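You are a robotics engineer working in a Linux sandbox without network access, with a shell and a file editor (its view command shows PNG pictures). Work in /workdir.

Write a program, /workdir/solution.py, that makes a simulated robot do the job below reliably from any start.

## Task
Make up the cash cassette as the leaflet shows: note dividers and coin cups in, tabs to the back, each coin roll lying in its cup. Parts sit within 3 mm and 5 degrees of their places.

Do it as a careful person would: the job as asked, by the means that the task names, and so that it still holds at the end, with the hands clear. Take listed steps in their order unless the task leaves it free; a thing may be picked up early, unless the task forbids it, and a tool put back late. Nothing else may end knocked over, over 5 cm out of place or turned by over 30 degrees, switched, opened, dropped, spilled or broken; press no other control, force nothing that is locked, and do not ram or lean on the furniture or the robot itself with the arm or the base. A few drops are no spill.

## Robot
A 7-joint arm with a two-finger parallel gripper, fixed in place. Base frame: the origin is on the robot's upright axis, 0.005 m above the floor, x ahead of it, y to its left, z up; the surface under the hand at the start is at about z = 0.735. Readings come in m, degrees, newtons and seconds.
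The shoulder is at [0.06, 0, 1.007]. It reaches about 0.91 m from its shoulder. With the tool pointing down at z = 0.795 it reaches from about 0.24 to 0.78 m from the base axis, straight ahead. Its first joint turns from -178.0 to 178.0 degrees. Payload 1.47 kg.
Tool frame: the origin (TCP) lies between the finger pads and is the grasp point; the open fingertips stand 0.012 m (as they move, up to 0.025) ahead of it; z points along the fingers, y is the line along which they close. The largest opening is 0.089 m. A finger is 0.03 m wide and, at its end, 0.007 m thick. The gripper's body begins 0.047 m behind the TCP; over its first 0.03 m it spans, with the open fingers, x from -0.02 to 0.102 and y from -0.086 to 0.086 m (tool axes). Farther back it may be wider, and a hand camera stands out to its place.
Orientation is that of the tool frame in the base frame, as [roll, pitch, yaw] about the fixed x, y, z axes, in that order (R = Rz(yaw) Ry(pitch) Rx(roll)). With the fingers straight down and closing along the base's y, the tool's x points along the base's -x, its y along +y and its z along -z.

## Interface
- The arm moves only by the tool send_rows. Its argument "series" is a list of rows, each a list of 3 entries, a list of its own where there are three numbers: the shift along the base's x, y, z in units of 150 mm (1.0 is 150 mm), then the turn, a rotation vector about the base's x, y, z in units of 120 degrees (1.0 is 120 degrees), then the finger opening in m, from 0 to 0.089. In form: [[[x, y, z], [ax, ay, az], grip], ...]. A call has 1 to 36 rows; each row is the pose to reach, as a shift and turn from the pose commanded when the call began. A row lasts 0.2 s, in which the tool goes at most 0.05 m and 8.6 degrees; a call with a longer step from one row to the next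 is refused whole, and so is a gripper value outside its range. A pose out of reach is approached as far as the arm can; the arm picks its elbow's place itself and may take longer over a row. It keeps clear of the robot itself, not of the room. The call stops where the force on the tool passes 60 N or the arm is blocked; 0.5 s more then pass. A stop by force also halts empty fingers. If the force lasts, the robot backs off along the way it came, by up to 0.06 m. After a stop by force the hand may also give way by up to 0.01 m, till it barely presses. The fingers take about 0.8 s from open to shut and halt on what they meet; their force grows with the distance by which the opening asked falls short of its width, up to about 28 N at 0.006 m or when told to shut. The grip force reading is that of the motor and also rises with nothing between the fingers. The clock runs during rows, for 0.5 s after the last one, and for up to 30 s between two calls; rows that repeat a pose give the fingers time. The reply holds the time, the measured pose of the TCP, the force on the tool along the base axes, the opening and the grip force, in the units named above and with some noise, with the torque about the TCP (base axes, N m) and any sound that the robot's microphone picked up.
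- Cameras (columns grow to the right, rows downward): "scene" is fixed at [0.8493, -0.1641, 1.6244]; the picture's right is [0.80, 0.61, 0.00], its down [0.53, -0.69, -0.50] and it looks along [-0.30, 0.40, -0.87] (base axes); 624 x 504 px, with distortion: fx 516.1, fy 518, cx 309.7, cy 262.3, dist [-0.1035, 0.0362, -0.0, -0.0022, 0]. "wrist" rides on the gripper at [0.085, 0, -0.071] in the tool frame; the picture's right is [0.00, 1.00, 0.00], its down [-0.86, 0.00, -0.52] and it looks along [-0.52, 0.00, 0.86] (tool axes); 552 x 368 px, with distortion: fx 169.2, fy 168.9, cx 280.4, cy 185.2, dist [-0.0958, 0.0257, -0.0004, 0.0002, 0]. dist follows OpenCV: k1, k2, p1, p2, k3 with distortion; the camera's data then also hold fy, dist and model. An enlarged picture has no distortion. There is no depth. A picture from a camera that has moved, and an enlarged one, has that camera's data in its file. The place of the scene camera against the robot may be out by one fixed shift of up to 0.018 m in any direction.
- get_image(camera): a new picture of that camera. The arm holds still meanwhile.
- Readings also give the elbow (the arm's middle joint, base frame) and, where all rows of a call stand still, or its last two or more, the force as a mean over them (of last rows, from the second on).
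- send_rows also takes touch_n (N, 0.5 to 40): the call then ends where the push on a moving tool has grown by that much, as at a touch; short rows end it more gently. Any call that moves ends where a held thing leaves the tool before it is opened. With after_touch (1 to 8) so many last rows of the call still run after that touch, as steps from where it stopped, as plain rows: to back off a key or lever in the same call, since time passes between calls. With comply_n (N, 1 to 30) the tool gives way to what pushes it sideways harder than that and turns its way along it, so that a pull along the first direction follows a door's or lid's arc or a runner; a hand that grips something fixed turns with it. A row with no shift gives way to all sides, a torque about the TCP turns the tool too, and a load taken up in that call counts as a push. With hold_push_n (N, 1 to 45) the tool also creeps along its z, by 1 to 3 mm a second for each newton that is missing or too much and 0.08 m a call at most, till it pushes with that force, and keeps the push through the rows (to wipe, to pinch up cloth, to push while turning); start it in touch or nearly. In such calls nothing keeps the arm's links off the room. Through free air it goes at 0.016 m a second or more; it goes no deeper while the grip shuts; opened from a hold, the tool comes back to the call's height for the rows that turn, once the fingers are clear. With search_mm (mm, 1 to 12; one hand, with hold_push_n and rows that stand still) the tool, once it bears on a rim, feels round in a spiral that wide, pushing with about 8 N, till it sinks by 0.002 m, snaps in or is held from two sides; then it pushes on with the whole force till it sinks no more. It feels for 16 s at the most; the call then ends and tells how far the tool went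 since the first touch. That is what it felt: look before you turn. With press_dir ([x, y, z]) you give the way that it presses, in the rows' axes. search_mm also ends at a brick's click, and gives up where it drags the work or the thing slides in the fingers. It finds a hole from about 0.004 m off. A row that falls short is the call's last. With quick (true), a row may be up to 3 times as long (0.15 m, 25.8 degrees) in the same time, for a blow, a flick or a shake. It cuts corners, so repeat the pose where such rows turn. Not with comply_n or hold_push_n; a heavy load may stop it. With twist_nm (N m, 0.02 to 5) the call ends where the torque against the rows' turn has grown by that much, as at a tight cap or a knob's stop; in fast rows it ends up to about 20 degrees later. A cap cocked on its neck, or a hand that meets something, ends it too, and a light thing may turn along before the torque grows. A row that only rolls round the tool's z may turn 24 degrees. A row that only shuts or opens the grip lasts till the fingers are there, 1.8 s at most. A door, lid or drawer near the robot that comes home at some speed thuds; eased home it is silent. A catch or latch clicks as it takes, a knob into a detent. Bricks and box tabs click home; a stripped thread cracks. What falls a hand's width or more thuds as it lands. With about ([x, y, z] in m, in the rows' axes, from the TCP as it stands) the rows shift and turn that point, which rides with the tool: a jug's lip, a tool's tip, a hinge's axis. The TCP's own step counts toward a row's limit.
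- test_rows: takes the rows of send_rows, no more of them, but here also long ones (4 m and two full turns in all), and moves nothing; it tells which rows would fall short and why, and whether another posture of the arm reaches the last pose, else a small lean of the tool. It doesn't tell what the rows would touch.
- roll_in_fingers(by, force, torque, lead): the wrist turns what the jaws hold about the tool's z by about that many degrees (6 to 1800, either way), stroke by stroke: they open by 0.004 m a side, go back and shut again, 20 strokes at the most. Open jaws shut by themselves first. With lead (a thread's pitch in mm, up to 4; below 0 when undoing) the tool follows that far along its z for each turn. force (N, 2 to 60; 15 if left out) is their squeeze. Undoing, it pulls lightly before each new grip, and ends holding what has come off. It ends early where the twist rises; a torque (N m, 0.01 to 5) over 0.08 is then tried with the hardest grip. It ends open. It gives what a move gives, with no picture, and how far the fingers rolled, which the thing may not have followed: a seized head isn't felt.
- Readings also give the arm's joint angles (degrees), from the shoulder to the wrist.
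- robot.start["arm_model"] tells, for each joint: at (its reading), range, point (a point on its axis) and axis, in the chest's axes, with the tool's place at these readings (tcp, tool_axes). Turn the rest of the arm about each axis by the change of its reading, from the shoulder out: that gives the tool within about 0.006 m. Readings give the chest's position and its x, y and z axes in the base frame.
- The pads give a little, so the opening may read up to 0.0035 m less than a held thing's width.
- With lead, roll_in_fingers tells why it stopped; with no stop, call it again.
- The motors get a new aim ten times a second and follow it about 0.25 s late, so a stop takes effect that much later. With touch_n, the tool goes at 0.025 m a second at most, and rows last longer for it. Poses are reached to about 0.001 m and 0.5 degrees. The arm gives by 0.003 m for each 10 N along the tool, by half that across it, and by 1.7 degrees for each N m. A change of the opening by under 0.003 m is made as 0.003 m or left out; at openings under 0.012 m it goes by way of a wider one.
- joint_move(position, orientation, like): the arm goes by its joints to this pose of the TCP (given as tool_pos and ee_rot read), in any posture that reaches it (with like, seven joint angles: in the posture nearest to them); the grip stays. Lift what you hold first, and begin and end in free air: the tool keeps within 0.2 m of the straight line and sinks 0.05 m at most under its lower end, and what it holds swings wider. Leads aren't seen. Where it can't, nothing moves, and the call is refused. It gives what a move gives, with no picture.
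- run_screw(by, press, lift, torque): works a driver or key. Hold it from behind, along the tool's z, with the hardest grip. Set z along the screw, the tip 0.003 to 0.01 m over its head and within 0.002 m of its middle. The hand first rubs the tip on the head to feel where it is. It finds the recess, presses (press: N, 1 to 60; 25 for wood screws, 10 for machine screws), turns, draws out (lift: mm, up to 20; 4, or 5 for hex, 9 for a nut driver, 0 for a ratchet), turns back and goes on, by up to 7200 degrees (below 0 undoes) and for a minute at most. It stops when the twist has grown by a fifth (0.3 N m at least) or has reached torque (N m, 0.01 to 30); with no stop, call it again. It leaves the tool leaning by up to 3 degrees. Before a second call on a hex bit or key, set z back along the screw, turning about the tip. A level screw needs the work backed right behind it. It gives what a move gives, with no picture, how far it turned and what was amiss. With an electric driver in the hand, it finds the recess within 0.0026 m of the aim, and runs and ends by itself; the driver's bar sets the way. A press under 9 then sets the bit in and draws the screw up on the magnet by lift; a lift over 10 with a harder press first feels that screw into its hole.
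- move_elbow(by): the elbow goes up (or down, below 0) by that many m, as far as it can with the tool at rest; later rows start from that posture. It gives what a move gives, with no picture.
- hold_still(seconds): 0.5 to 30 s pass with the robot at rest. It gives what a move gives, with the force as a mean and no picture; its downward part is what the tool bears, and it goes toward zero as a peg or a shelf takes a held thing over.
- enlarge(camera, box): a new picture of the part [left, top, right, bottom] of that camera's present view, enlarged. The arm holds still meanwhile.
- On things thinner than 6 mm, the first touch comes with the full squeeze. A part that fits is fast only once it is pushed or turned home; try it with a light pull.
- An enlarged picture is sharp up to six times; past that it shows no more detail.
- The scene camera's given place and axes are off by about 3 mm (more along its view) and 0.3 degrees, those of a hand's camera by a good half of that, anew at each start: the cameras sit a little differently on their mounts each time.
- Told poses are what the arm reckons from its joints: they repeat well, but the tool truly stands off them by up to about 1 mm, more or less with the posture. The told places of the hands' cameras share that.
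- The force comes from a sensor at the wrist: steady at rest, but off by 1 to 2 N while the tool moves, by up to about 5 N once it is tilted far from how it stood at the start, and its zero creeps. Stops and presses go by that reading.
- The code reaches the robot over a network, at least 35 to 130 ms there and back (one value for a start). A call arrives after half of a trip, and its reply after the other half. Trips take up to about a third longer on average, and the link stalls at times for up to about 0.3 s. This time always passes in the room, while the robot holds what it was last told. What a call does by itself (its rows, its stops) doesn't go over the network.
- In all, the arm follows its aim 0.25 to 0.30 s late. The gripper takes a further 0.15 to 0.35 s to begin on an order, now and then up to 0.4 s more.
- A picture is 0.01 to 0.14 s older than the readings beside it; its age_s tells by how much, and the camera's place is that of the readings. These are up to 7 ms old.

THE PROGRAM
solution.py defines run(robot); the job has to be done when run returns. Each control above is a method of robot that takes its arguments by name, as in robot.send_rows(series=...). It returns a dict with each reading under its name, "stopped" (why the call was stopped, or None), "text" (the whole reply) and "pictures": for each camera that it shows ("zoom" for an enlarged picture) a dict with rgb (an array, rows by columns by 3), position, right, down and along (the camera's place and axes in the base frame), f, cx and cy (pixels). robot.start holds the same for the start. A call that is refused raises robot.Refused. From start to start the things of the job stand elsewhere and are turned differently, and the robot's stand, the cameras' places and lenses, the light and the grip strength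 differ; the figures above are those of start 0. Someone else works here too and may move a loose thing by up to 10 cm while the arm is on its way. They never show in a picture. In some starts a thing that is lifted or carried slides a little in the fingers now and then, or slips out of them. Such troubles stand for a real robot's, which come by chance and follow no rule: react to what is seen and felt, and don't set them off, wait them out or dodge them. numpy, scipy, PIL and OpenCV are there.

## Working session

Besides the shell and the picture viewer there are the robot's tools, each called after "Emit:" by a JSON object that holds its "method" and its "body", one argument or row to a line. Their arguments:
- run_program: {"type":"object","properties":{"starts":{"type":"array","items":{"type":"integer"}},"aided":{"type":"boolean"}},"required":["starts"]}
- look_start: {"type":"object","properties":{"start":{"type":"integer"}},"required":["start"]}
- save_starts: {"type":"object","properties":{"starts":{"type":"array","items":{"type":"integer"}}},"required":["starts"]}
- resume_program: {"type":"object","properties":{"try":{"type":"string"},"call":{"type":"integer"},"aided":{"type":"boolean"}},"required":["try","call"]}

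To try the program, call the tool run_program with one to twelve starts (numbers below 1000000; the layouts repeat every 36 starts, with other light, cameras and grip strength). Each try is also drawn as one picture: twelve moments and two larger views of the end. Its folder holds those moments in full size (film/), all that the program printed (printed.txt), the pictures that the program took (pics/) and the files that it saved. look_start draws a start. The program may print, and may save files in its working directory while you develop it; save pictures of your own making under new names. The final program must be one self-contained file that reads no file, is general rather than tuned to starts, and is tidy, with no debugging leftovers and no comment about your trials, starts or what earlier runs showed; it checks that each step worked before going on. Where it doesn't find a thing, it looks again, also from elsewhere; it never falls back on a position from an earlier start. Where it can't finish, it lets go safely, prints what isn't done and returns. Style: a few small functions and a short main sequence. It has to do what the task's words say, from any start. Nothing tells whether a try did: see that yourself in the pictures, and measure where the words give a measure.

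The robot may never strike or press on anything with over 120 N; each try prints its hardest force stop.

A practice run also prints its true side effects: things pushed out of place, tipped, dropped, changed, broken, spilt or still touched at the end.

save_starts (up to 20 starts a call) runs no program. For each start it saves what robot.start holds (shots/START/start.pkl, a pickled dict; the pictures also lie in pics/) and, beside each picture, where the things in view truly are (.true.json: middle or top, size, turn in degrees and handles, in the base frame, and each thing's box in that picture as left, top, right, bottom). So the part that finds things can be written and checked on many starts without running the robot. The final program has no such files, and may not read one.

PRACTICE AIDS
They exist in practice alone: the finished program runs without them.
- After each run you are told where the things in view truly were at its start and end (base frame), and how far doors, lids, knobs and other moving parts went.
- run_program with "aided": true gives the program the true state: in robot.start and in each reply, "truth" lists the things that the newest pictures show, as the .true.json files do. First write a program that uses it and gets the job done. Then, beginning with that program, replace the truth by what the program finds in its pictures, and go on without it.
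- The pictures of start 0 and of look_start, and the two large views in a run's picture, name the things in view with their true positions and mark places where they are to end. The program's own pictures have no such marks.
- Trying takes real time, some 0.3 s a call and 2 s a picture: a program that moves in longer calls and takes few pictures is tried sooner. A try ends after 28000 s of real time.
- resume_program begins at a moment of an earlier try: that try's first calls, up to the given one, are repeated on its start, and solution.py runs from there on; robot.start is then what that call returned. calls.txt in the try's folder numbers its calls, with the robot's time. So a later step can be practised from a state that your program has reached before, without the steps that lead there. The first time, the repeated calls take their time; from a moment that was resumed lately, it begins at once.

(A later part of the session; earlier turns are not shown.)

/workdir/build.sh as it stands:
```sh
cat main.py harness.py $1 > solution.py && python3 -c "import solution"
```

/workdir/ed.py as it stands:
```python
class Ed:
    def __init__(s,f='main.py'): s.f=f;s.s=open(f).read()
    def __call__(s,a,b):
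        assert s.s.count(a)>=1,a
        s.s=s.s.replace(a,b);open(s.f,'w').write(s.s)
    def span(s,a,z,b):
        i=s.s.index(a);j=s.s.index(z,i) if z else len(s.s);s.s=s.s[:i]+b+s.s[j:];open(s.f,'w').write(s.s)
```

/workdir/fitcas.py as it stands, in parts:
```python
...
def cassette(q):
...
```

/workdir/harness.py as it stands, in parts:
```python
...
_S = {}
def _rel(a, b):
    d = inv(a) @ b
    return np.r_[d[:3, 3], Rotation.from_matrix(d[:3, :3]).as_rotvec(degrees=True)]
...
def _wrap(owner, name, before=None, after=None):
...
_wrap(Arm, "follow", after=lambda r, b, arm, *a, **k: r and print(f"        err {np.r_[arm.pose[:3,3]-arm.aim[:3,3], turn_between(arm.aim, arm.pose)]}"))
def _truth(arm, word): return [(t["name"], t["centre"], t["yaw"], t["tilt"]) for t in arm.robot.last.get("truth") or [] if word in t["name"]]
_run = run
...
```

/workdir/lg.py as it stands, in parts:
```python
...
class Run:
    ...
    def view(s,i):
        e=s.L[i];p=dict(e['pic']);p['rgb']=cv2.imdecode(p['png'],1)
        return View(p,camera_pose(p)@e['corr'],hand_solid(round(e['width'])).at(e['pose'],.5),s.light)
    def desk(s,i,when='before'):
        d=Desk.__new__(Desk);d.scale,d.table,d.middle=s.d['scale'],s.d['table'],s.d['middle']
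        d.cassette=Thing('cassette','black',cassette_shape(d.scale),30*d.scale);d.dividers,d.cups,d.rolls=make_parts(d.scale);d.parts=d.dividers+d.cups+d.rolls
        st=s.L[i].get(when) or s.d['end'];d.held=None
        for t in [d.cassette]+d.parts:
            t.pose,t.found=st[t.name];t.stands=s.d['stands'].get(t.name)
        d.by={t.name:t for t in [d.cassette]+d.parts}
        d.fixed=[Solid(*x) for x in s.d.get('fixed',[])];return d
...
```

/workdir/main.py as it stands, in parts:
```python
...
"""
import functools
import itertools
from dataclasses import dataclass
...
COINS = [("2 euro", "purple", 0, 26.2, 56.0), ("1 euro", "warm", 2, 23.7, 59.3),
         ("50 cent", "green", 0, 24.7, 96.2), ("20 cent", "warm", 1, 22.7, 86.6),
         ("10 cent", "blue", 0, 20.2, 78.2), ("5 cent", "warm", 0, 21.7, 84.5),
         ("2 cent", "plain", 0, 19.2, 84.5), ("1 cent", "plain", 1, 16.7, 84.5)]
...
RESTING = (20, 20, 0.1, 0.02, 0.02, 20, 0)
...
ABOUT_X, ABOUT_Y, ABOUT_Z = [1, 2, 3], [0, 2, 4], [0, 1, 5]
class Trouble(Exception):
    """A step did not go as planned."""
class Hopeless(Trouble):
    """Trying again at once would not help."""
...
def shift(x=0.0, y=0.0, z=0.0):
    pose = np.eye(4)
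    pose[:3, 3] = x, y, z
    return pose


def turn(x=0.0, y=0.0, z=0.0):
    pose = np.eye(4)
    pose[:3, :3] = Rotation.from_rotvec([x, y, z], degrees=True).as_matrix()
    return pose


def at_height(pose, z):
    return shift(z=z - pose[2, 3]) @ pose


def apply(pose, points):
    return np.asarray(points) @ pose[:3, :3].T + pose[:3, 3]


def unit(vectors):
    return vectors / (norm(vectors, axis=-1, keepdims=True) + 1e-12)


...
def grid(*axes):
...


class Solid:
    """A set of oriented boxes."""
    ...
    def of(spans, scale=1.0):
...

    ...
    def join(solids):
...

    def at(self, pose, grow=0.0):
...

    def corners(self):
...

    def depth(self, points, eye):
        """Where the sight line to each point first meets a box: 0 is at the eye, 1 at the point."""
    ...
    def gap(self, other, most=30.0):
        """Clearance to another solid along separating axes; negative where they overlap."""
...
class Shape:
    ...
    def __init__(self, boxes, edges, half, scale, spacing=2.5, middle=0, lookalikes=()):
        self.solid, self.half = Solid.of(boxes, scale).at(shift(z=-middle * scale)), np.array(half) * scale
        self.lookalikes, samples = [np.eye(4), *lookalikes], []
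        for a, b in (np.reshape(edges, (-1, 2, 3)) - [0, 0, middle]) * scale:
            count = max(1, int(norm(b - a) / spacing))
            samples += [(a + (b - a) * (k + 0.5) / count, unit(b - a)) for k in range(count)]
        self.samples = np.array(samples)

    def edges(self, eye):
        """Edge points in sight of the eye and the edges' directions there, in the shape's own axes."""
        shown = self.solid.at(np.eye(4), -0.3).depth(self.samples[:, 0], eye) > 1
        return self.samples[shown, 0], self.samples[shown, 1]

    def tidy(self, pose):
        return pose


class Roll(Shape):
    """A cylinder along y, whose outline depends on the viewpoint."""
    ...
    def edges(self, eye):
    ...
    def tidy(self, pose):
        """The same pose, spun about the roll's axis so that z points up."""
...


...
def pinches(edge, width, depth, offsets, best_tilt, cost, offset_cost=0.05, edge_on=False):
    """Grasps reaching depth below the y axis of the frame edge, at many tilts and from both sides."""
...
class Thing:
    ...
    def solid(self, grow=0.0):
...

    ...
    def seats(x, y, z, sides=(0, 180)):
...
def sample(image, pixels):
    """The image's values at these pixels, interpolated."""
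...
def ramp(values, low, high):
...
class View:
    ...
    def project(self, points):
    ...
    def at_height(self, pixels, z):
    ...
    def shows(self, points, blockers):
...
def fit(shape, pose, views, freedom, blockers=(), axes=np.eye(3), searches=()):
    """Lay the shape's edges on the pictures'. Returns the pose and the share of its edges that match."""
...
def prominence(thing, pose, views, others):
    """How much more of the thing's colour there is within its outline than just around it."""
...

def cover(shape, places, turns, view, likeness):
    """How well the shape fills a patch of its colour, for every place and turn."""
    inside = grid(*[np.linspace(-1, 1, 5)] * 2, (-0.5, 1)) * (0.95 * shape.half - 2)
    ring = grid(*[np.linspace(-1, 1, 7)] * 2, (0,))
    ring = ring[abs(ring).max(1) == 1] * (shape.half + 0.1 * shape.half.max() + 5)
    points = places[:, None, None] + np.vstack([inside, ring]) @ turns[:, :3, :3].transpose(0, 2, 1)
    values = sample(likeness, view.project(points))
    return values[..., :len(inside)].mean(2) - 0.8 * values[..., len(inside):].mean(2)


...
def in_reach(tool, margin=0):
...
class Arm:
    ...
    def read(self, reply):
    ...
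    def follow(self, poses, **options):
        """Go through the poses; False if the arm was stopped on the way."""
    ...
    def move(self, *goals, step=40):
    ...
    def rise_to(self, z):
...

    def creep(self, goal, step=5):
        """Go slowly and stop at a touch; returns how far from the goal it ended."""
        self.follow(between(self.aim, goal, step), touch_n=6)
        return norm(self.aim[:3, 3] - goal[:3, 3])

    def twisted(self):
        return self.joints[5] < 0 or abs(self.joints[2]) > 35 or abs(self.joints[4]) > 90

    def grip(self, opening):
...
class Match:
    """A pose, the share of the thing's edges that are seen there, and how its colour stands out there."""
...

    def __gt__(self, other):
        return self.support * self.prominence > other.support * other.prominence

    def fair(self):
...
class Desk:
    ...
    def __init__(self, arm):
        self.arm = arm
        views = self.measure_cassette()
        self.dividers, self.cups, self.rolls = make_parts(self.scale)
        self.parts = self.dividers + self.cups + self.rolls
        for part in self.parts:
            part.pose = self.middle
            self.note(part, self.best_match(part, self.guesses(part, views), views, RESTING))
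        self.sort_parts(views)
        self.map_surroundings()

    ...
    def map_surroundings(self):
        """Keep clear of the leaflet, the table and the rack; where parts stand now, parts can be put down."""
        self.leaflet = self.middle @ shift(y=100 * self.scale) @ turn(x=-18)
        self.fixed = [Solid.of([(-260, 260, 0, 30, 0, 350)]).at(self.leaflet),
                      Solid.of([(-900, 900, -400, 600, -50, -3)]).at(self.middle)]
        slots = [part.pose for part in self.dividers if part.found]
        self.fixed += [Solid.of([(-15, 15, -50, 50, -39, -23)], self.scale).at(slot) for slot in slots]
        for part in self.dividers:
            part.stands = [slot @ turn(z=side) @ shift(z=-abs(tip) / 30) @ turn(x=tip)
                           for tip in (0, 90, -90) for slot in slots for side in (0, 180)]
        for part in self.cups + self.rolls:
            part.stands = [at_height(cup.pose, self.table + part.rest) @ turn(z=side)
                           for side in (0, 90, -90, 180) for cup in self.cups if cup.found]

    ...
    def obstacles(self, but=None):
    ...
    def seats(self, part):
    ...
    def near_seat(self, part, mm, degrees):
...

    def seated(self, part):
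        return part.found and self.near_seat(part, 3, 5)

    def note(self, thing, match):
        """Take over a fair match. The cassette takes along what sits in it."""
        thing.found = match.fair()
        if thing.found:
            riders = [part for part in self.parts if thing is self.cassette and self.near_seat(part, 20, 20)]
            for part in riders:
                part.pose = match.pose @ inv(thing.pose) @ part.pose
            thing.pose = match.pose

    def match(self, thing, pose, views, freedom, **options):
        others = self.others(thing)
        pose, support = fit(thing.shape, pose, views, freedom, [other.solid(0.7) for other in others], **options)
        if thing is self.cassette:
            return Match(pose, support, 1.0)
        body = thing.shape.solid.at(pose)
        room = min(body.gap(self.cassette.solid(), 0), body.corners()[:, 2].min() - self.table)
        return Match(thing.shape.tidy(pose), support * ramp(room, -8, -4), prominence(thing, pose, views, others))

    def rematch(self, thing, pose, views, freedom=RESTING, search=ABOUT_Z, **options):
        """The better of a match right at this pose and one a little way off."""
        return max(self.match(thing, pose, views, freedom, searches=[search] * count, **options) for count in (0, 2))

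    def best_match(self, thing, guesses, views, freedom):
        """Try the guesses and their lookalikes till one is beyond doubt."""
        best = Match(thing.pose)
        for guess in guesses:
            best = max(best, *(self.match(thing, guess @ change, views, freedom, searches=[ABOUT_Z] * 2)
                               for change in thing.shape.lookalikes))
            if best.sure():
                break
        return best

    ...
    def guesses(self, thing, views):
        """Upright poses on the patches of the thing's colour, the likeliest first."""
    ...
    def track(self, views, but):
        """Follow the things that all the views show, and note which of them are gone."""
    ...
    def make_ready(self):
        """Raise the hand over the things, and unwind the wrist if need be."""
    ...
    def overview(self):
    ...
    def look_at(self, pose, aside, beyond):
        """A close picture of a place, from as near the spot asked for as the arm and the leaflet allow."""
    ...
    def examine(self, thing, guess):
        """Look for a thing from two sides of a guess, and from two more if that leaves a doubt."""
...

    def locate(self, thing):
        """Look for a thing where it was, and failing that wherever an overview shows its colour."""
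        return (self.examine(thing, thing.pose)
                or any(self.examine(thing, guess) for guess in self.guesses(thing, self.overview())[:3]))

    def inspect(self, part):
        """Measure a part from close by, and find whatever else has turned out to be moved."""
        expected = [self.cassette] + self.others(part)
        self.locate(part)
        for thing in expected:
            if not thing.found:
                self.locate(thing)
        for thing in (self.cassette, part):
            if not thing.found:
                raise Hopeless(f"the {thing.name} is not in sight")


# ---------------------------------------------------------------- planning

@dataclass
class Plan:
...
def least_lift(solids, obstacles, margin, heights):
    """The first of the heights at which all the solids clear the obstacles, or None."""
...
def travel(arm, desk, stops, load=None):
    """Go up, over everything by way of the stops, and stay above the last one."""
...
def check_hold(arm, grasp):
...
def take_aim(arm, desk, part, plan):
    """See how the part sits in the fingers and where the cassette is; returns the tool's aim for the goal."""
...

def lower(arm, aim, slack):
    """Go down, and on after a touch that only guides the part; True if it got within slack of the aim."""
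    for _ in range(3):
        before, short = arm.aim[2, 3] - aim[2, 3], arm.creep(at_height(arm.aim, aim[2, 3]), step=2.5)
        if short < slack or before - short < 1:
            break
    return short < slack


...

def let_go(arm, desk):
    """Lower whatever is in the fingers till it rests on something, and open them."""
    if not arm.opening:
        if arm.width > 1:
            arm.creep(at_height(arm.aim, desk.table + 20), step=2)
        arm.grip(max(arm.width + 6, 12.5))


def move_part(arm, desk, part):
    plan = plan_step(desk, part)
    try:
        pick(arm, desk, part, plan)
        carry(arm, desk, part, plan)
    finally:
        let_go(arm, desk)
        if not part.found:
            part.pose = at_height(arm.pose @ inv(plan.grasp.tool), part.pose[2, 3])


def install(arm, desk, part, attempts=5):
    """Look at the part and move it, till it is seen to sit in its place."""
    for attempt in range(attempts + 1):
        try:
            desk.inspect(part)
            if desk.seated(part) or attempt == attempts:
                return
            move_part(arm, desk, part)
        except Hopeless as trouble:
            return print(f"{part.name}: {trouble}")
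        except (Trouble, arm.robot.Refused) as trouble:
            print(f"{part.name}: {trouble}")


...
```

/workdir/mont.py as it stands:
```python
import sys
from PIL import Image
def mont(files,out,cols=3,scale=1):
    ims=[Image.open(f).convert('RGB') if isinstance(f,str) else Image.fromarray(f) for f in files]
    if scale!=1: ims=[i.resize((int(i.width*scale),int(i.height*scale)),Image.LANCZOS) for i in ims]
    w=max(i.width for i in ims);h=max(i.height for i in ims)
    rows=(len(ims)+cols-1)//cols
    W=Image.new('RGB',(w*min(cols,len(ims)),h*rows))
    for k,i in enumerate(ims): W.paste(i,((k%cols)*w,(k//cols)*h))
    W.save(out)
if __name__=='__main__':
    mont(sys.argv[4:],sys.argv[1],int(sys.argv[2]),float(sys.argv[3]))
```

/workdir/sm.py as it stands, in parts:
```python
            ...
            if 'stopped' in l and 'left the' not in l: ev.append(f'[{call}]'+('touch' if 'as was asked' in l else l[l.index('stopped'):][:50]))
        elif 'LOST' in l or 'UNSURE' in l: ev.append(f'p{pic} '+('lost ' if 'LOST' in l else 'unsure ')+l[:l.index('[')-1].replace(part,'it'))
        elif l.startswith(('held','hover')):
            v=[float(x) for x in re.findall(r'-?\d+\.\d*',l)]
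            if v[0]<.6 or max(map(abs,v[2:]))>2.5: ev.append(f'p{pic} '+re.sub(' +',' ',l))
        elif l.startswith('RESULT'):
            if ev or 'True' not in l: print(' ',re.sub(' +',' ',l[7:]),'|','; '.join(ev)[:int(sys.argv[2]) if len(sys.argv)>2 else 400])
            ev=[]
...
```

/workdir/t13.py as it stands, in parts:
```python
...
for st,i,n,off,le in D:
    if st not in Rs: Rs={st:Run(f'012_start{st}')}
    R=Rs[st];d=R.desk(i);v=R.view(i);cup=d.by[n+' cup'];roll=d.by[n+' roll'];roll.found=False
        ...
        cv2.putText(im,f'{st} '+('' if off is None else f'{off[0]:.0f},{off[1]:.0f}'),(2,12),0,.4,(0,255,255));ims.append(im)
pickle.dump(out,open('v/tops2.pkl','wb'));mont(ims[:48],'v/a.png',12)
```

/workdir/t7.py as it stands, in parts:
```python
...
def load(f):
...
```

View /workdir/v/a.png

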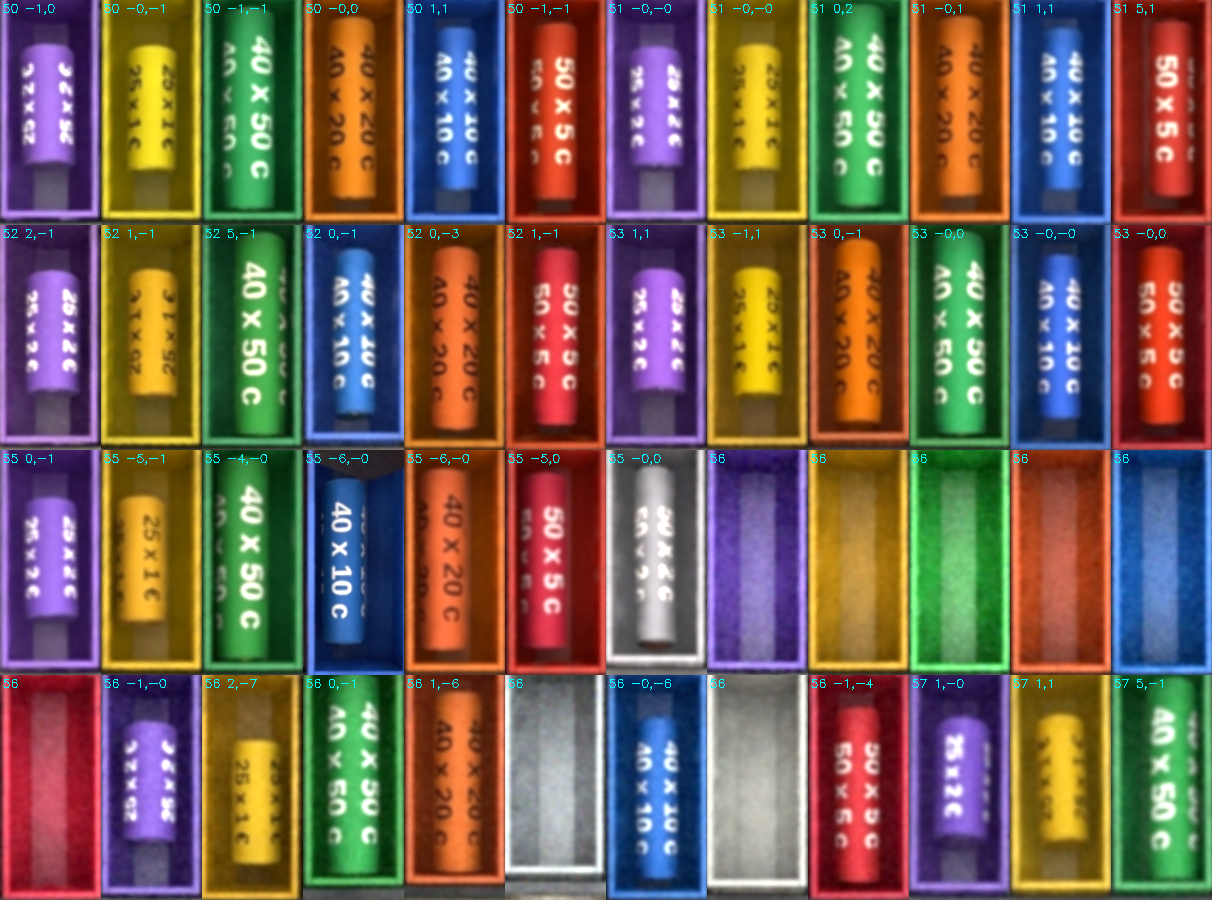

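```bash
cd /workdir && cat > t12.py <<'EOF'
from lg import *
D=pickle.load(open('v/tops2.pkl','rb'));Rs={};res={}
def roll_in_cup(shape, seat, view, s):
    r,end=shape.half[:2]
    def tones(points): return sample(view.tone, view.project(apply(seat, points)))
    rim,_=shape.edges(apply(inv(seat),view.eye)); room=51*s-end
    offsets=grid(np.arange(-8,8.1,.25),np.arange(-room,room,.25),(0,))
    inner,outer=(tones(offsets[:,None]+rim*(1+k/shape.half)).max(2) for k in (-1.5,1.5))
    merit=np.clip(inner-outer,-.3,.3).mean(1); best=offsets[merit.argmax()]
    top=best+grid(np.linspace(-.7,.7,12)*r,np.linspace(-.6,.6,50)*end,(.7*r,))
    let=np.percentile(norm(tones(top+[0,1,0])-tones(top-[0,1,0]),axis=1),90)
    return best,merit.max(),let
for st,i,n,off,le,seat,cp,s in D:
    if st not in Rs: Rs={st:Run(f'012_start{st}')}
    R=Rs[st];v=R.view(i);k=[c[0] for c in COINS].index(n);sh=Roll(*COINS[k][3:],s)
    if v.shows(apply(seat,sh.edges(le)[0]),[]).mean()<.98: continue
    e,m,let=roll_in_cup(sh,seat,v,s)
    res.setdefault((n,off is None),[]).append((m,let) if off is None else (m,let,e[0]-off[0],e[1]-off[1]))
    if off is not None and abs(e-off)[:2].max()>1.6: print(st,i,n,off,e,le,round(m,2),round(let,2))
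np.set_printoptions(precision=2)
for k in sorted(res): a=np.array(res[k]);print(k,len(a),a.min(0),a.max(0))
EOF
OMP_NUM_THREADS=1 python3 t12.py
```

```text
50 101 2 euro [-1.4  0.2 -7. ] [-0.8  3.1  0. ] [  5.3 -69.5 222.9] 0.29 0.6
50 107 1 euro [-0.2 -1.4 -8. ] [0.5 1.5 0. ] [  0.2 -62.  221.9] 0.23 0.49
51 104 2 euro [-0. -0. -7.] [0.5 1.7 0. ] [  5.3 -62.2 219.2] 0.28 0.53
52 98 2 euro [ 1.7 -1.1 -7. ] [1.8 2.  0. ] [ 17.4 -70.  215.4] 0.3 0.57
52 104 1 euro [ 0.8 -0.6 -8. ] [1.  1.3 0. ] [ 12.9 -60.  215.4] 0.27 0.43
52 113 10 cent [  0.2  -1.4 -10. ] [0.8 1.4 0. ] [-18.7 -89.5 216.4] 0.26 0.76
52 134 2 euro [ 1.7 -1.1 -7. ] [1.5 2.  0. ] [ 20.9 -70.4 215.5] 0.3 0.56
52 136 1 euro [ 0.8 -0.6 -8. ] [1.  1.3 0. ] [ 12.6 -63.  215.6] 0.26 0.42
53 90 2 euro [ 0.7  0.8 -6. ] [1.5 3.2 0. ] [ 11.2 -68.4 218. ] 0.3 0.55
53 96 1 euro [-0.8  0.7 -8. ] [0.2 2.6 0. ] [  5.7 -59.5 218.3] 0.26 0.45
53 99 20 cent [ 0.  -1.4 -9. ] [0.5 1.5 0. ] [-12.8 -93.3 218. ] 0.26 0.44
55 108 2 euro [ 0.1 -1.4 -6. ] [0.8 1.3 0. ] [  1.4 -67.  222.5] 0.29 0.54
55 111 2 euro [ 0.1 -1.4 -6. ] [0.8 1.6 0. ] [ -2.  -68.5 221.4] 0.29 0.53
55 135 50 cent [-4.3 -0.3 -7. ] [-4.2 -2.8  0. ] [-12.1 -67.7 222.1] 0.28 0.74
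55 218 2 cent [ -0.    0.1 -10. ] [-0.5  2.7  0. ] [ 11.  -94.2 220. ] 0.28 0.38
56 98 2 euro [-1.4 -0.3 -6. ] [-0.2  1.9  0. ] [  3.6 -59.6 218.6] 0.29 0.54
56 156 50 cent [ 0.3 -1.4 -7. ] [0.5 0.5 0. ] [ -3.7 -39.4 218.7] 0.26 0.7
56 169 20 cent [ 1.2 -5.5 -8. ] [1.2 1.9 0. ] [ -6.8 -33.6 217.8] 0.23 0.47
56 193 5 cent [-0.6 -4.4 -9. ] [ 0.  -6.7  0. ] [-17.3 -91.  217.8] 0.25 0.74
56 194 50 cent [ 0.3 -1.4 -7. ] [0.5 0.2 0. ] [ -5.5 -49.8 219.4] 0.29 0.72
57 85 2 euro [ 1.4 -0.1 -6. ] [1.5 3.3 0. ] [  1.  -92.3 224. ] 0.26 0.48
57 93 1 euro [ 0.7  0.7 -8. ] [0.5 3.4 0. ] [ -4.  -93.4 222.9] 0.23 0.27
57 100 1 euro [-0.   2.8 -8. ] [-0.8  5.4  0. ] [  0.3 -90.6 222.7] 0.24 0.28
57 120 2 euro [ 1.4 -0.1 -6. ] [2.  1.8 0. ] [ -3.8 -59.7 223.9] 0.29 0.47
57 192 10 cent [ 0.6 -0.7 -9. ] [1.  1.4 0. ] [-11.6 -85.8 223.6] 0.26 0.62
57 196 2 cent [  0.6  -0.7 -10. ] [1.  1.9 0. ] [  4.3 -99.1 223.2] 0.25 0.32
58 91 2 euro [ 0.  0. -6.] [1.2 2.1 0. ] [  4.2 -63.4 222.4] 0.3 0.57
58 96 2 euro [ 0.  0. -6.] [1.2 1.6 0. ] [  3.9 -60.2 221.5] 0.3 0.56
58 140 20 cent [-5.  0. -8.] [-4.5  1.7  0. ] [-10.3 -88.4 222.1] 0.29 0.7
58 142 10 cent [-5.6 -0.8 -9. ] [-5.8  2.1  0. ] [ 23.4 -81.6 221.9] 0.29 0.91
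58 144 5 cent [-0.6 -0.8 -8. ] [-0.8  1.6  0. ] [ 16.9 -89.6 221.8] 0.3 0.89
('1 cent', True) 5 [0.11 0.04] [0.13 0.05]
('1 euro', False) 13 [ 0.23  0.27 -0.85 -1.06] [0.3  0.62 1.16 2.86]
('1 euro', True) 8 [0.04 0.04] [0.07 0.07]
('10 cent', False) 10 [ 0.25  0.62 -0.17 -0.54] [0.3  0.93 0.98 2.84]
('10 cent', True) 16 [0.04 0.04] [0.09 0.08]
('2 cent', False) 2 [ 0.25  0.32 -0.49  2.6 ] [0.28 0.38 0.36 2.63]
('2 cent', True) 11 [0.1  0.04] [0.16 0.07]
('2 euro', False) 12 [ 0.26  0.47 -0.2   1.63] [0.3  0.6  1.23 3.39]
('2 euro', True) 9 [0.08 0.04] [0.12 0.09]
('20 cent', False) 14 [ 0.2   0.35  0.03 -1.35] [0.3  0.74 1.44 7.37]
('20 cent', True) 16 [0.03 0.05] [0.09 0.07]
('5 cent', False) 11 [ 0.25  0.74 -0.14 -2.21] [0.3  0.97 1.09 2.41]
('5 cent', True) 16 [0.04 0.05] [0.08 0.08]
('50 cent', False) 12 [ 0.26  0.62 -1.02 -2.45] [0.3  0.89 0.77 1.89]
('50 cent', True) 16 [0.04 0.04] [0.11 0.08]
```

```bash
cd /workdir && cat > /tmp/e.py <<'EOF'
from ed import Ed
rep=Ed('main.py')
rep('import functools\n','import copy\nimport functools\n')
rep('''            samples += [(a + (b - a) * (k + 0.5) / count, unit(b - a)) for k in range(count)]
        self.samples = np.array(samples)
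''','''            samples += [(a + (b - a) * (k + 0.5) / count, unit(b - a)) for k in range(count)]
        self.points, self.directions = np.reshape(samples, (-1, 2, 3)).transpose(1, 0, 2)
''')
rep('''        shown = self.solid.at(np.eye(4), -0.3).depth(self.samples[:, 0], eye) > 1
        return self.samples[shown, 0], self.samples[shown, 1]
''','''        shown = self.solid.at(np.eye(4), -0.3).depth(self.points, eye) > 1
        return self.points[shown], self.directions[shown]

    def plus(self, other, pose):
        """This shape with another one fixed to it."""
        both = copy.copy(self)
        both.solid = Solid.join([self.solid, other.solid.at(pose)])
        both.points = np.vstack([self.points, apply(pose, other.points[::2])])
        both.directions = np.vstack([self.directions, other.directions[::2] @ pose[:3, :3].T])
        return both
''')
rep('''def cover(shape, places, turns, view, likeness):''','''def roll_in_cup(shape, seat, view, room):
    """The pose of a roll in its cup, where it shows as a brighter, lettered patch; None if the cup is empty."""
    def tones(points):
        return sample(view.tone, view.project(apply(seat, points)))

    r, end = shape.half[:2]
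    rim = np.vstack([grid((-r, r), np.linspace(2 - end, end - 2, 30), (0,)),
                     grid(np.linspace(-0.5, 0.5, 12) * r, (-end, end), (0.9 * r,))])
    offsets = grid(np.arange(-8, 8, 0.25), np.arange(end - room, room - end, 0.25), (0,))
    inner, outer = (tones(offsets[:, None] + rim * [1 + k / r, 1 + k / end, 1]).max(2) for k in (-1.5, 1.5))
    best = offsets[np.tanh(2 * (inner - outer)).mean(1).argmax()]
    top = best + grid(np.linspace(-0.7, 0.7, 12) * r, np.linspace(-0.6, 0.6, 50) * end, (0.7 * r,))
    lettering = np.percentile(norm(tones(top + [0, 1, 0]) - tones(top - [0, 1, 0]), axis=1), 90)
    return seat @ shift(*best) if lettering > 0.16 else None


def cover(shape, places, turns, view, likeness):''')
rep('''    def seated(self, part):
        return part.found and self.near_seat(part, 3, 5)
''','''    def seated(self, part):
        x, y, z = apply(inv(self.seats(part)[0]), part.pose[:3, 3])
        return part.found and self.near_seat(part, 4, 5) and np.hypot(x, y) < (2.2 if part in self.rolls else 3)

    def in_cup(self, part):
        return part in self.rolls and self.near_seat(part, 26, 10)
''')
rep.span('    def match(self, thing, pose','    def best_match','''    def match(self, thing, pose, views, freedom, **options):
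        shape, others = thing.shape, self.others(thing)
        for part in filter(self.seated, self.parts if thing is self.cassette else []):
            shape = shape.plus(part.shape, part.seats[0])
            others.remove(part)
        pose, support = fit(shape, pose, views, freedom, [other.solid(0.7) for other in others], **options)
        if thing is self.cassette:
            return Match(pose, support, 1.0)
        body = shape.solid.at(pose)
        room = min(body.gap(Solid.join([self.cassette.solid(), self.fixed[0]]), 0), body.corners()[:, 2].min() - self.table)
        if thing in self.rolls and self.in_cup(thing, pose):
            return Match(pose)
        return Match(shape.tidy(pose), support * ramp(room, -8, -4), prominence(thing, pose, views, others))

    def rematch(self, thing, pose, views, freedom=RESTING, search=ABOUT_Z, **options):
        """A match right at this pose, unless one a little way off is clearly better."""
        near, far = (self.match(thing, pose, views, freedom, searches=[search] * count, **options) for count in (0, 2))
        return far if far.merit() > 1.05 * near.merit() else near

''')
rep('''    def in_cup(self, part):
        return part in self.rolls and self.near_seat(part, 26, 10)
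''','''    def in_cup(self, part, pose):
        return part in self.rolls and (abs(apply(inv(self.seats(part)[0]), pose[:3, 3])) < (25, 30, 12)).all()
''')
rep('if thing in self.rolls and self.in_cup(thing, pose):','if self.in_cup(thing, pose):')
rep('''    def __gt__(self, other):
        return self.support * self.prominence > other.support * other.prominence
''','''    def merit(self):
        return self.support * self.prominence

    def __gt__(self, other):
        return self.merit() > other.merit()
''')
rep.span('    def locate(self, thing):','    def inspect','''    def look_into_cup(self, roll):
        view = self.look_at(self.seats(roll)[0], 0, 0)
        self.track([view], but=roll)
        pose = roll_in_cup(roll.shape, self.seats(roll)[0], view, 51 * self.scale)
        roll.found = self.cassette.found and pose is not None
        if roll.found:
            roll.pose = pose
        return roll.found

    def locate(self, thing):
        """Look for a thing where it was, and failing that wherever an overview shows its colour."""
        return (self.in_cup(thing, thing.pose) and self.look_into_cup(thing)
                or self.examine(thing, thing.pose)
                or thing in self.rolls and self.look_into_cup(thing)
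                or any(self.examine(thing, guess) for guess in self.guesses(thing, self.overview())[:3]))

''')
rep.span('    def inspect(self, part):','# ---------------------------------------------------------------- planning','''    def inspect(self, part):
        """Measure a part from close by, and find whatever else has turned out to be moved."""
        if not self.cassette.found:
            self.locate(self.cassette)
        expected = self.others(part)
        self.locate(part)
        for thing in expected:
            if not thing.found:
                self.locate(thing)
        for thing in (self.cassette, part):
            if not thing.found:
                raise Hopeless(f"the {thing.name} is not in sight")


''')
# surroundings known before the parts are matched
rep('''        self.parts = self.dividers + self.cups + self.rolls
''','''        self.parts = self.dividers + self.cups + self.rolls
        self.leaflet = self.middle @ shift(y=100 * self.scale) @ turn(x=-18)
        self.fixed = [Solid.of([(-260, 260, 0, 30, 0, 350)]).at(self.leaflet),
                      Solid.of([(-900, 900, -400, 600, -50, -3)]).at(self.middle)]
''')
rep('''        """Keep clear of the leaflet, the table and the rack; where parts stand now, parts can be put down."""
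        self.leaflet = self.middle @ shift(y=100 * self.scale) @ turn(x=-18)
        self.fixed = [Solid.of([(-260, 260, 0, 30, 0, 350)]).at(self.leaflet),
                      Solid.of([(-900, 900, -400, 600, -50, -3)]).at(self.middle)]
''','''        """The rack is under the dividers; where parts stand now, parts can be put down."""
''')
rep('''        room = min(body.gap(Solid.join([self.cassette.solid(), self.fixed[0]]), 0), body.corners()[:, 2].min() - self.table)
        if self.in_cup(thing, pose):
''','''        room = min(body.gap(self.cassette.solid(), 0), body.corners()[:, 2].min() - self.table)
        if self.in_cup(thing, pose) or self.behind_leaflet(pose):
''')
rep('''    def note(self, thing, match):''','''    def behind_leaflet(self, pose):
        x, y, _ = apply(inv(self.leaflet), pose[:3, 3])
        return y > 20 and abs(x) < 200 + y / 3

    def note(self, thing, match):''')
rep('''    def twisted(self):''','''    def feel_for_slot(self):
        """Press lightly and feel round in a small spiral till what is held sinks in."""
        self.follow([self.aim] * 5, hold_push_n=5, search_mm=3, press_dir=[0, 0, -1])
        self.aim = self.pose

    def twisted(self):''')
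rep.span('def lower(arm, aim, slack):','def let_go','''def lower(arm, aim, slack, slotted):
    """Go down, and on after a touch that only guides the part; True if it got within slack of the aim."""
    for attempt in range(4 if slotted else 3):
        before, short = arm.aim[2, 3] - aim[2, 3], arm.creep(at_height(arm.aim, aim[2, 3]), step=2.5)
        if short < slack:
            return True
        if before - short < 1:
            if not slotted or short > 22:
                break
            arm.feel_for_slot()
            slotted = False
    return False


def lower_into(arm, desk, part, plan, forward):
    aim, above = shift(*-forward * desk.cassette.pose[:3, 1]) @ take_aim(arm, desk, part, plan), arm.aim[2, 3]
    if not desk.cassette.found:
        return False
    arm.move(at_height(aim, above))
    if lower(arm, shift(z=plan.drop) @ aim, max(3, 7 - plan.drop), part in desk.dividers):
        return True
    arm.rise_to(above)
    return False


def carry(arm, desk, part, plan):
    """Take the part to the plan's goal, or back to where it was if it doesn't go in there."""
    origin, load = part.pose @ plan.grasp.tool, part.shape.solid.at(inv(plan.grasp.tool))
    stops = [plan.goal @ plan.grasp.tool]
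    if part in desk.rolls:
        stops.insert(0, shift(*-115 * desk.cassette.pose[:3, 1]) @ stops[0])
    travel(arm, desk, stops, load)
    entry = least_lift([part.shape.solid.at(plan.goal)], desk.obstacles(), 3, range(0, 90, 2)) or 0
    arm.creep(shift(z=max(entry, plan.drop) + 5) @ stops[-1])
    if not any(lower_into(arm, desk, part, plan, y) for y in ((0.7, 3.5, 6) if plan.grasp.edge_on else (0, 0))):
        travel(arm, desk, stops[:-1] + [origin], load)
        lower(arm, origin, 7, part in desk.dividers)
        arm.grip(release_opening(plan.grasp))
        raise Trouble("it does not go in")
    check_hold(arm, plan.grasp)
    arm.grip(release_opening(plan.grasp))
    part.pose, part.found = plan.goal, True


''')
rep('''def install(arm, desk, part, attempts=5):''','''def centre_roll(arm, desk, roll):
    """Bring a roll to the middle of its cup under the shut fingertips. Sideways it goes half as far as they do."""
    seat = desk.seats(roll)[0]
    x, y, _ = apply(inv(seat), roll.pose[:3, 3])
    touches = sorted(pinches(seat @ shift(0.8 * x, y, roll.shape.half[0]), 0, 0, (0,), 0, 0), key=lambda grasp: grasp.cost)
    top = next((touch.tool for touch in touches if in_reach(touch.tool, margin=5)), None)
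    if top is None:
        raise Hopeless("it is out of reach")
    desk.make_ready()
    arm.grip(0)
    travel(arm, desk, [top])
    arm.creep(shift(z=8) @ top)
    if not 0.5 < arm.creep(shift(z=-5) @ top, step=1, touch=3) < 9:
        raise Trouble("it does not lie flat in its cup")
    pressed = shift(z=-1) @ arm.aim
    rolled = shift(*seat[:3, :3] @ [-1.8 * x, -y, 0]) @ pressed
    arm.move(pressed, rolled, shift(z=5) @ rolled, step=1.5)


def install(arm, desk, part, attempts=5):''')
rep('''            move_part(arm, desk, part)
        except Hopeless''','''            (centre_roll if desk.in_cup(part, part.pose) else move_part)(arm, desk, part)
        except Hopeless''')
rep('''    def creep(self, goal, step=5):''','''    def creep(self, goal, step=5, touch=6):''')
rep('touch_n=6)','touch_n=touch)')
rep=Ed('harness.py')
rep('''def _truth(arm, word)''','''_W = {'2 euro':'two euro','1 euro':'one euro','50 cent':'fifty cent','20 cent':'twenty cent','10 cent':'ten cent','5 cent':'five cent','2 cent':'two cent','1 cent':'one cent'}
def _incup(r, b, d, p):
    T = {t["name"]: np.array(t["centre"]) * 1000 for t in d.arm.robot.last.get("truth") or []}; n = _W[p.name[:-5]]
    true = (T[n + " coin roll"] - T[n + " coin cup"]) @ d.cassette.pose[:3, :2] if n + " coin roll" in T and n + " coin cup" in T else None
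    print("INCUP", p.name, r, _rel(d.seats(p)[0], p.pose)[:2], "true", true)
_wrap(Desk, "look_into_cup", after=_incup)
def _truth(arm, word)''')
rep=Ed('sm.py')
rep('''        elif l.startswith('RESULT'):''','''        elif l.startswith('INCUP'): ev.append(re.sub(' +',' ',l[len(part)+7:]).replace('True ','').replace('[ ','[').replace(' true ','t'))
        elif l.startswith('RESULT'):''')
rep('''if v[0]<.6 or''','''if v[0]<.6 and not(l.startswith('held') and 'cup' not in part) or''')
rep("""print(' ',re.sub(' +',' ',l[7:]),'|'""","""print(' ',part if 'True' in l else re.sub(' +',' ',l[7:]),'|'""")
rep("""elif 'LOST' in l or 'UNSURE' in l:""","""elif 'LOST' in l or 'UNSURE' in l and not re.search(r' 0\\.(7|6[5-9])',l[:l.index('/')]):""")
EOF
python3 -c "exec(open('/tmp/e.py').read())" && cat > x2.py <<'EOF'
_ro = release_opening
def release_opening(g):
    n = _S.get("part", "")
    wide = "roll" in n and ([c[0] for c in COINS].index(n[:-5]) + int(_S["desk"].scale * 1000)) % 2
    _S["wide"] = wide
    return g.width + 14 if wide else _ro(g)
_wrap(globals(), "carry", after=lambda r, b, a, d, p, plan: print("RELEASE", p.name, _S["wide"], plan.drop))
EOF
sh build.sh x2.py && echo ok
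```

```text
ok
```

Emit:
{"method": "run_program", "body": {
  "starts": [55,57,58,59,60,61],
  "aided": true
}}

```text
start 55: the program ran to its end; ended at 743 s after 472 calls; force stops 0; side effects: none; picture: runs/013_start55/film.png
truly, at the start (base frame, m): cash cassette middle [0.609, 0.334, 0.761], turned -49.0 degrees; two euro coin cup middle [0.443, 0.551, 0.757], turned -41.0 degrees; two euro coin roll middle [0.42, 0.214, 0.747], turned -68.0 degrees; one euro coin cup middle [0.664, 0.023, 0.757], turned -41.0 degrees; one euro coin roll middle [0.575, 0.111, 0.746], turned -61.0 degrees; fifty cent coin cup middle [0.855, 0.086, 0.757], turned -53.0 degrees; fifty cent coin roll middle [0.302, 0.342, 0.746], turned -33.0 degrees; twenty cent coin cup middle [0.249, 0.525, 0.757], turned -22.0 degrees; twenty cent coin roll middle [0.481, 0.124, 0.745], turned -58.0 degrees; ten cent coin cup middle [0.386, 0.67, 0.757], turned -31.0 degrees; ten cent coin roll middle [0.602, 0.05, 0.744], turned -57.0 degrees; five cent coin cup middle [0.266, 0.397, 0.757], turned -45.0 degrees; five cent coin roll middle [0.358, 0.256, 0.745], turned -44.0 degrees; two cent coin cup middle [0.789, 0.133, 0.757], turned -65.0 degrees; two cent coin roll middle [0.509, 0.214, 0.743], turned -42.0 degrees; one cent coin cup middle [0.719, -0.03, 0.757], turned -44.0 degrees
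truly, at the end (base frame, m): cash cassette middle [0.609, 0.334, 0.761], turned -49.0 degrees; two euro coin cup middle [0.472, 0.442, 0.763], turned -50.0 degrees; two euro coin roll middle [0.472, 0.442, 0.757], turned -48.0 degrees; one euro coin cup middle [0.504, 0.405, 0.763], turned -49.0 degrees; one euro coin roll middle [0.505, 0.404, 0.755], turned -49.0 degrees; fifty cent coin cup middle [0.536, 0.368, 0.763], turned -49.0 degrees; fifty cent coin roll middle [0.537, 0.367, 0.756], turned -49.0 degrees; twenty cent coin cup middle [0.568, 0.331, 0.763], turned -49.0 degrees; twenty cent coin roll middle [0.566, 0.333, 0.755], turned -49.0 degrees; ten cent coin cup middle [0.599, 0.294, 0.763], turned -49.0 degrees; ten cent coin roll middle [0.599, 0.295, 0.754], turned -49.0 degrees; five cent coin cup middle [0.631, 0.257, 0.763], turned -49.0 degrees; five cent coin roll middle [0.631, 0.257, 0.754], turned -50.0 degrees; two cent coin cup middle [0.663, 0.22, 0.763], turned -49.0 degrees; two cent coin roll middle [0.662, 0.222, 0.753], turned -50.0 degrees; one cent coin cup middle [0.694, 0.183, 0.763], turned -49.0 degrees

start 57: the program ran to its end; ended at 832 s after 503 calls; force stops 0; side effects: none; picture: runs/013_start57/film.png
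truly, at the start (base frame, m): cash cassette middle [0.594, 0.338, 0.766], turned -44.0 degrees; two euro coin cup middle [0.456, 0.559, 0.762], turned -45.0 degrees; two euro coin roll middle [0.445, 0.238, 0.752], turned -49.0 degrees; one euro coin cup middle [0.708, 0.036, 0.762], turned -50.0 degrees; one euro coin roll middle [0.563, 0.083, 0.751], turned -32.0 degrees; fifty cent coin cup middle [0.848, 0.064, 0.762], turned -48.0 degrees; fifty cent coin roll middle [0.312, 0.34, 0.751], turned -55.0 degrees; twenty cent coin cup middle [0.247, 0.529, 0.762], turned -36.0 degrees; twenty cent coin roll middle [0.496, 0.131, 0.75], turned -53.0 degrees; ten cent coin cup middle [0.396, 0.61, 0.762], turned -38.0 degrees; ten cent coin roll middle [0.593, 0.039, 0.749], turned -46.0 degrees; five cent coin cup middle [0.36, 0.469, 0.762], turned -43.0 degrees; five cent coin roll middle [0.407, 0.27, 0.75], turned -50.0 degrees; two cent coin cup middle [0.845, 0.19, 0.762], turned -43.0 degrees; two cent coin roll middle [0.447, 0.172, 0.748], turned -29.0 degrees; one cent coin cup middle [0.693, -0.071, 0.762], turned -57.0 degrees
truly, at the end (base frame, m): cash cassette middle [0.594, 0.338, 0.766], turned -44.0 degrees; two euro coin cup middle [0.448, 0.432, 0.768], turned -44.0 degrees; two euro coin roll middle [0.448, 0.433, 0.762], turned -43.0 degrees; one euro coin cup middle [0.483, 0.398, 0.768], turned -44.0 degrees; one euro coin roll middle [0.485, 0.4, 0.76], turned 135.0 degrees; fifty cent coin cup middle [0.518, 0.365, 0.768], turned -44.0 degrees; fifty cent coin roll middle [0.518, 0.365, 0.761], turned -44.0 degrees; twenty cent coin cup middle [0.553, 0.331, 0.768], turned -44.0 degrees; twenty cent coin roll middle [0.552, 0.332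, 0.76], turned -45.0 degrees; ten cent coin cup middle [0.588, 0.297, 0.768], turned -44.0 degrees; ten cent coin roll middle [0.587, 0.297, 0.759], turned -44.0 degrees; five cent coin cup middle [0.623, 0.263, 0.768], turned -44.0 degrees; five cent coin roll middle [0.622, 0.262, 0.76], turned -45.0 degrees; two cent coin cup middle [0.658, 0.229, 0.768], turned -44.0 degrees; two cent coin roll middle [0.658, 0.229, 0.758], turned -44.0 degrees; one cent coin cup middle [0.693, 0.195, 0.768], turned -44.0 degrees

start 58: the program ran to its end; ended at 1208 s after 722 calls; force stops 0; side effects: none; picture: runs/013_start58/film.png
truly, at the start (base frame, m): cash cassette middle [0.64, 0.29, 0.775], turned -53.0 degrees; two euro coin cup middle [0.584, 0.559, 0.771], turned -52.0 degrees; two euro coin roll middle [0.451, 0.211, 0.761], turned -36.0 degrees; one euro coin cup middle [0.631, -0.034, 0.771], turned -70.0 degrees; one euro coin roll middle [0.528, 0.051, 0.759], turned -48.0 degrees; fifty cent coin cup middle [0.82, 0.023, 0.771], turned -51.0 degrees; fifty cent coin roll middle [0.374, 0.37, 0.76], turned -46.0 degrees; twenty cent coin cup middle [0.258, 0.507, 0.771], turned -42.0 degrees; twenty cent coin roll middle [0.547, 0.143, 0.759], turned -61.0 degrees; ten cent coin cup middle [0.44, 0.533, 0.771], turned -23.0 degrees; ten cent coin roll middle [0.594, 0.035, 0.758], turned -70.0 degrees; five cent coin cup middle [0.324, 0.424, 0.771], turned -71.0 degrees; five cent coin roll middle [0.419, 0.263, 0.758], turned -38.0 degrees; two cent coin cup middle [0.794, 0.089, 0.771], turned -52.0 degrees; two cent coin roll middle [0.444, 0.138, 0.757], turned -44.0 degrees; one cent coin cup middle [0.726, -0.062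, 0.771], turned -56.0 degrees
truly, at the end (base frame, m): cash cassette middle [0.64, 0.29, 0.775], turned -53.0 degrees; two euro coin cup middle [0.508, 0.41, 0.777], turned -53.0 degrees; two euro coin roll middle [0.506, 0.413, 0.771], turned -53.0 degrees; one euro coin cup middle [0.538, 0.37, 0.777], turned -53.0 degrees; one euro coin roll middle [0.537, 0.372, 0.77], turned -53.0 degrees; fifty cent coin cup middle [0.567, 0.33, 0.777], turned -53.0 degrees; fifty cent coin roll middle [0.568, 0.331, 0.77], turned -54.0 degrees; twenty cent coin cup middle [0.598, 0.291, 0.777], turned -53.0 degrees; twenty cent coin roll middle [0.595, 0.294, 0.769], turned -53.0 degrees; ten cent coin cup middle [0.628, 0.249, 0.777], turned -53.0 degrees; ten cent coin roll middle [0.626, 0.251, 0.768], turned -53.0 degrees; five cent coin cup middle [0.657, 0.21, 0.777], turned -53.0 degrees; five cent coin roll middle [0.657, 0.211, 0.769], turned -53.0 degrees; two cent coin cup middle [0.688, 0.169, 0.777], turned -54.0 degrees; two cent coin roll middle [0.687, 0.17, 0.767], turned -54.0 degrees; one cent coin cup middle [0.718, 0.129, 0.777], turned -53.0 degrees

start 59: the program ran to its end; ended at 888 s after 535 calls; force stops 0; side effects: none; picture: runs/013_start59/film.png
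truly, at the start (base frame, m): cash cassette middle [0.49, 0.42, 0.776], turned -35.0 degrees; two euro coin cup middle [0.317, 0.605, 0.772], turned -37.0 degrees; two euro coin roll middle [0.358, 0.274, 0.762], turned -43.0 degrees; one euro coin cup middle [0.66, 0.137, 0.772], turned -39.0 degrees; one euro coin roll middle [0.51, 0.144, 0.76], turned -29.0 degrees; fifty cent coin cup middle [0.844, 0.279, 0.772], turned -20.0 degrees; fifty cent coin roll middle [0.233, 0.395, 0.761], turned -44.0 degrees; twenty cent coin cup middle [0.165, 0.553, 0.772], turned -47.0 degrees; twenty cent coin roll middle [0.485, 0.212, 0.76], turned -37.0 degrees; ten cent coin cup middle [0.229, 0.66, 0.772], turned -45.0 degrees; ten cent coin roll middle [0.554, 0.111, 0.759], turned -44.0 degrees; five cent coin cup middle [0.24, 0.512, 0.772], turned -34.0 degrees; five cent coin roll middle [0.307, 0.311, 0.759], turned -35.0 degrees; two cent coin cup middle [0.742, 0.286, 0.772], turned -34.0 degrees; two cent coin roll middle [0.432, 0.253, 0.758], turned -34.0 degrees; one cent coin cup middle [0.705, 0.066, 0.772], turned -39.0 degrees
truly, at the end (base frame, m): cash cassette middle [0.49, 0.42, 0.776], turned -35.0 degrees; two euro coin cup middle [0.33, 0.49, 0.778], turned -35.0 degrees; two euro coin roll middle [0.33, 0.49, 0.771], turned -34.0 degrees; one euro coin cup middle [0.37, 0.462, 0.778], turned -34.0 degrees; one euro coin roll middle [0.37, 0.462, 0.77], turned -35.0 degrees; fifty cent coin cup middle [0.411, 0.435, 0.778], turned -35.0 degrees; fifty cent coin roll middle [0.411, 0.435, 0.771], turned 146.0 degrees; twenty cent coin cup middle [0.451, 0.407, 0.778], turned -35.0 degrees; twenty cent coin roll middle [0.449, 0.408, 0.77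], turned -35.0 degrees; ten cent coin cup middle [0.491, 0.379, 0.778], turned -35.0 degrees; ten cent coin roll middle [0.492, 0.379, 0.769], turned 146.0 degrees; five cent coin cup middle [0.531, 0.351, 0.778], turned -35.0 degrees; five cent coin roll middle [0.53, 0.352, 0.769], turned -35.0 degrees; two cent coin cup middle [0.572, 0.323, 0.778], turned -35.0 degrees; two cent coin roll middle [0.568, 0.326, 0.768], turned -35.0 degrees; one cent coin cup middle [0.612, 0.295, 0.778], turned -35.0 degrees

start 60: the program ran to its end; ended at 796 s after 494 calls; force stops 0; side effects: none; picture: runs/013_start60/film.png
truly, at the start (base frame, m): cash cassette middle [0.534, 0.425, 0.758], turned -38.0 degrees; two euro coin cup middle [0.344, 0.637, 0.755], turned -10.0 degrees; two euro coin roll middle [0.361, 0.282, 0.744], turned -42.0 degrees; one euro coin cup middle [0.609, 0.097, 0.755], turned -35.0 degrees; one euro coin roll middle [0.512, 0.196, 0.743], turned -28.0 degrees; fifty cent coin cup middle [0.848, 0.268, 0.755], turned -30.0 degrees; fifty cent coin roll middle [0.219, 0.391, 0.743], turned -33.0 degrees; twenty cent coin cup middle [0.125, 0.526, 0.755], turned -18.0 degrees; twenty cent coin roll middle [0.444, 0.207, 0.742], turned -63.0 degrees; ten cent coin cup middle [0.26, 0.726, 0.755], turned -54.0 degrees; ten cent coin roll middle [0.546, 0.107, 0.741], turned -38.0 degrees; five cent coin cup middle [0.276, 0.517, 0.755], turned -51.0 degrees; five cent coin roll middle [0.317, 0.325, 0.742], turned -50.0 degrees; two cent coin cup middle [0.698, 0.236, 0.755], turned -37.0 degrees; two cent coin roll middle [0.419, 0.283, 0.741], turned -45.0 degrees; one cent coin cup middle [0.689, 0.082, 0.755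], turned -45.0 degrees
truly, at the end (base frame, m): cash cassette middle [0.534, 0.425, 0.758], turned -38.0 degrees; two euro coin cup middle [0.375, 0.504, 0.76], turned -38.0 degrees; two euro coin roll middle [0.376, 0.505, 0.754], turned -38.0 degrees; one euro coin cup middle [0.415, 0.475, 0.76], turned -38.0 degrees; one euro coin roll middle [0.416, 0.476, 0.753], turned -39.0 degrees; fifty cent coin cup middle [0.454, 0.444, 0.76], turned -38.0 degrees; fifty cent coin roll middle [0.453, 0.444, 0.753], turned -38.0 degrees; twenty cent coin cup middle [0.493, 0.413, 0.76], turned -38.0 degrees; twenty cent coin roll middle [0.495, 0.416, 0.752], turned -38.0 degrees; ten cent coin cup middle [0.532, 0.383, 0.76], turned -38.0 degrees; ten cent coin roll middle [0.533, 0.384, 0.751], turned -38.0 degrees; five cent coin cup middle [0.571, 0.353, 0.76], turned -38.0 degrees; five cent coin roll middle [0.572, 0.353, 0.752], turned -38.0 degrees; two cent coin cup middle [0.61, 0.323, 0.76], turned -38.0 degrees; two cent coin roll middle [0.61, 0.324, 0.751], turned -37.0 degrees; one cent coin cup middle [0.65, 0.292, 0.76], turned -38.0 degrees

start 61: the program ran to its end; ended at 1053 s after 609 calls; force stops 0; side effects: none; picture: runs/013_start61/film.png
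truly, at the start (base frame, m): cash cassette middle [0.448, 0.479, 0.76], turned -29.0 degrees; two euro coin cup middle [0.272, 0.669, 0.756], turned -29.0 degrees; two euro coin roll middle [0.315, 0.307, 0.746], turned -43.0 degrees; one euro coin cup middle [0.626, 0.235, 0.756], turned -44.0 degrees; one euro coin roll middle [0.484, 0.243, 0.745], turned -49.0 degrees; fifty cent coin cup middle [0.808, 0.385, 0.756], turned -31.0 degrees; fifty cent coin roll middle [0.191, 0.433, 0.745], turned -30.0 degrees; twenty cent coin cup middle [0.11, 0.577, 0.756], turned -43.0 degrees; twenty cent coin roll middle [0.431, 0.271, 0.744], turned -26.0 degrees; ten cent coin cup middle [0.216, 0.754, 0.756], turned -19.0 degrees; ten cent coin roll middle [0.526, 0.207, 0.743], turned -16.0 degrees; five cent coin cup middle [0.179, 0.549, 0.756], turned -31.0 degrees; five cent coin roll middle [0.29, 0.368, 0.744], turned -38.0 degrees; two cent coin cup middle [0.692, 0.379, 0.756], turned -29.0 degrees; two cent coin roll middle [0.352, 0.277, 0.743], turned -27.0 degrees; one cent coin cup middle [0.716, 0.231, 0.756], turned -25.0 degrees
truly, at the end (base frame, m): cash cassette middle [0.448, 0.479, 0.76], turned -29.0 degrees; two euro coin cup middle [0.28, 0.532, 0.762], turned -29.0 degrees; two euro coin roll middle [0.28, 0.531, 0.756], turned -28.0 degrees; one euro coin cup middle [0.324, 0.508, 0.762], turned -29.0 degrees; one euro coin roll middle [0.324, 0.508, 0.755], turned -27.0 degrees; fifty cent coin cup middle [0.367, 0.485, 0.762], turned -29.0 degrees; fifty cent coin roll middle [0.368, 0.485, 0.755], turned -29.0 degrees; twenty cent coin cup middle [0.41, 0.461, 0.762], turned -28.0 degrees; twenty cent coin roll middle [0.41,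 0.46, 0.754], turned -32.0 degrees; ten cent coin cup middle [0.454, 0.437, 0.762], turned -29.0 degrees; ten cent coin roll middle [0.455, 0.438, 0.753], turned 150.0 degrees; five cent coin cup middle [0.497, 0.414, 0.762], turned -29.0 degrees; five cent coin roll middle [0.497, 0.413, 0.754], turned -30.0 degrees; two cent coin cup middle [0.541, 0.39, 0.762], turned -29.0 degrees; two cent coin roll middle [0.541, 0.389, 0.753], turned -29.0 degrees; one cent coin cup middle [0.583, 0.365, 0.762], turned -29.0 degrees
```

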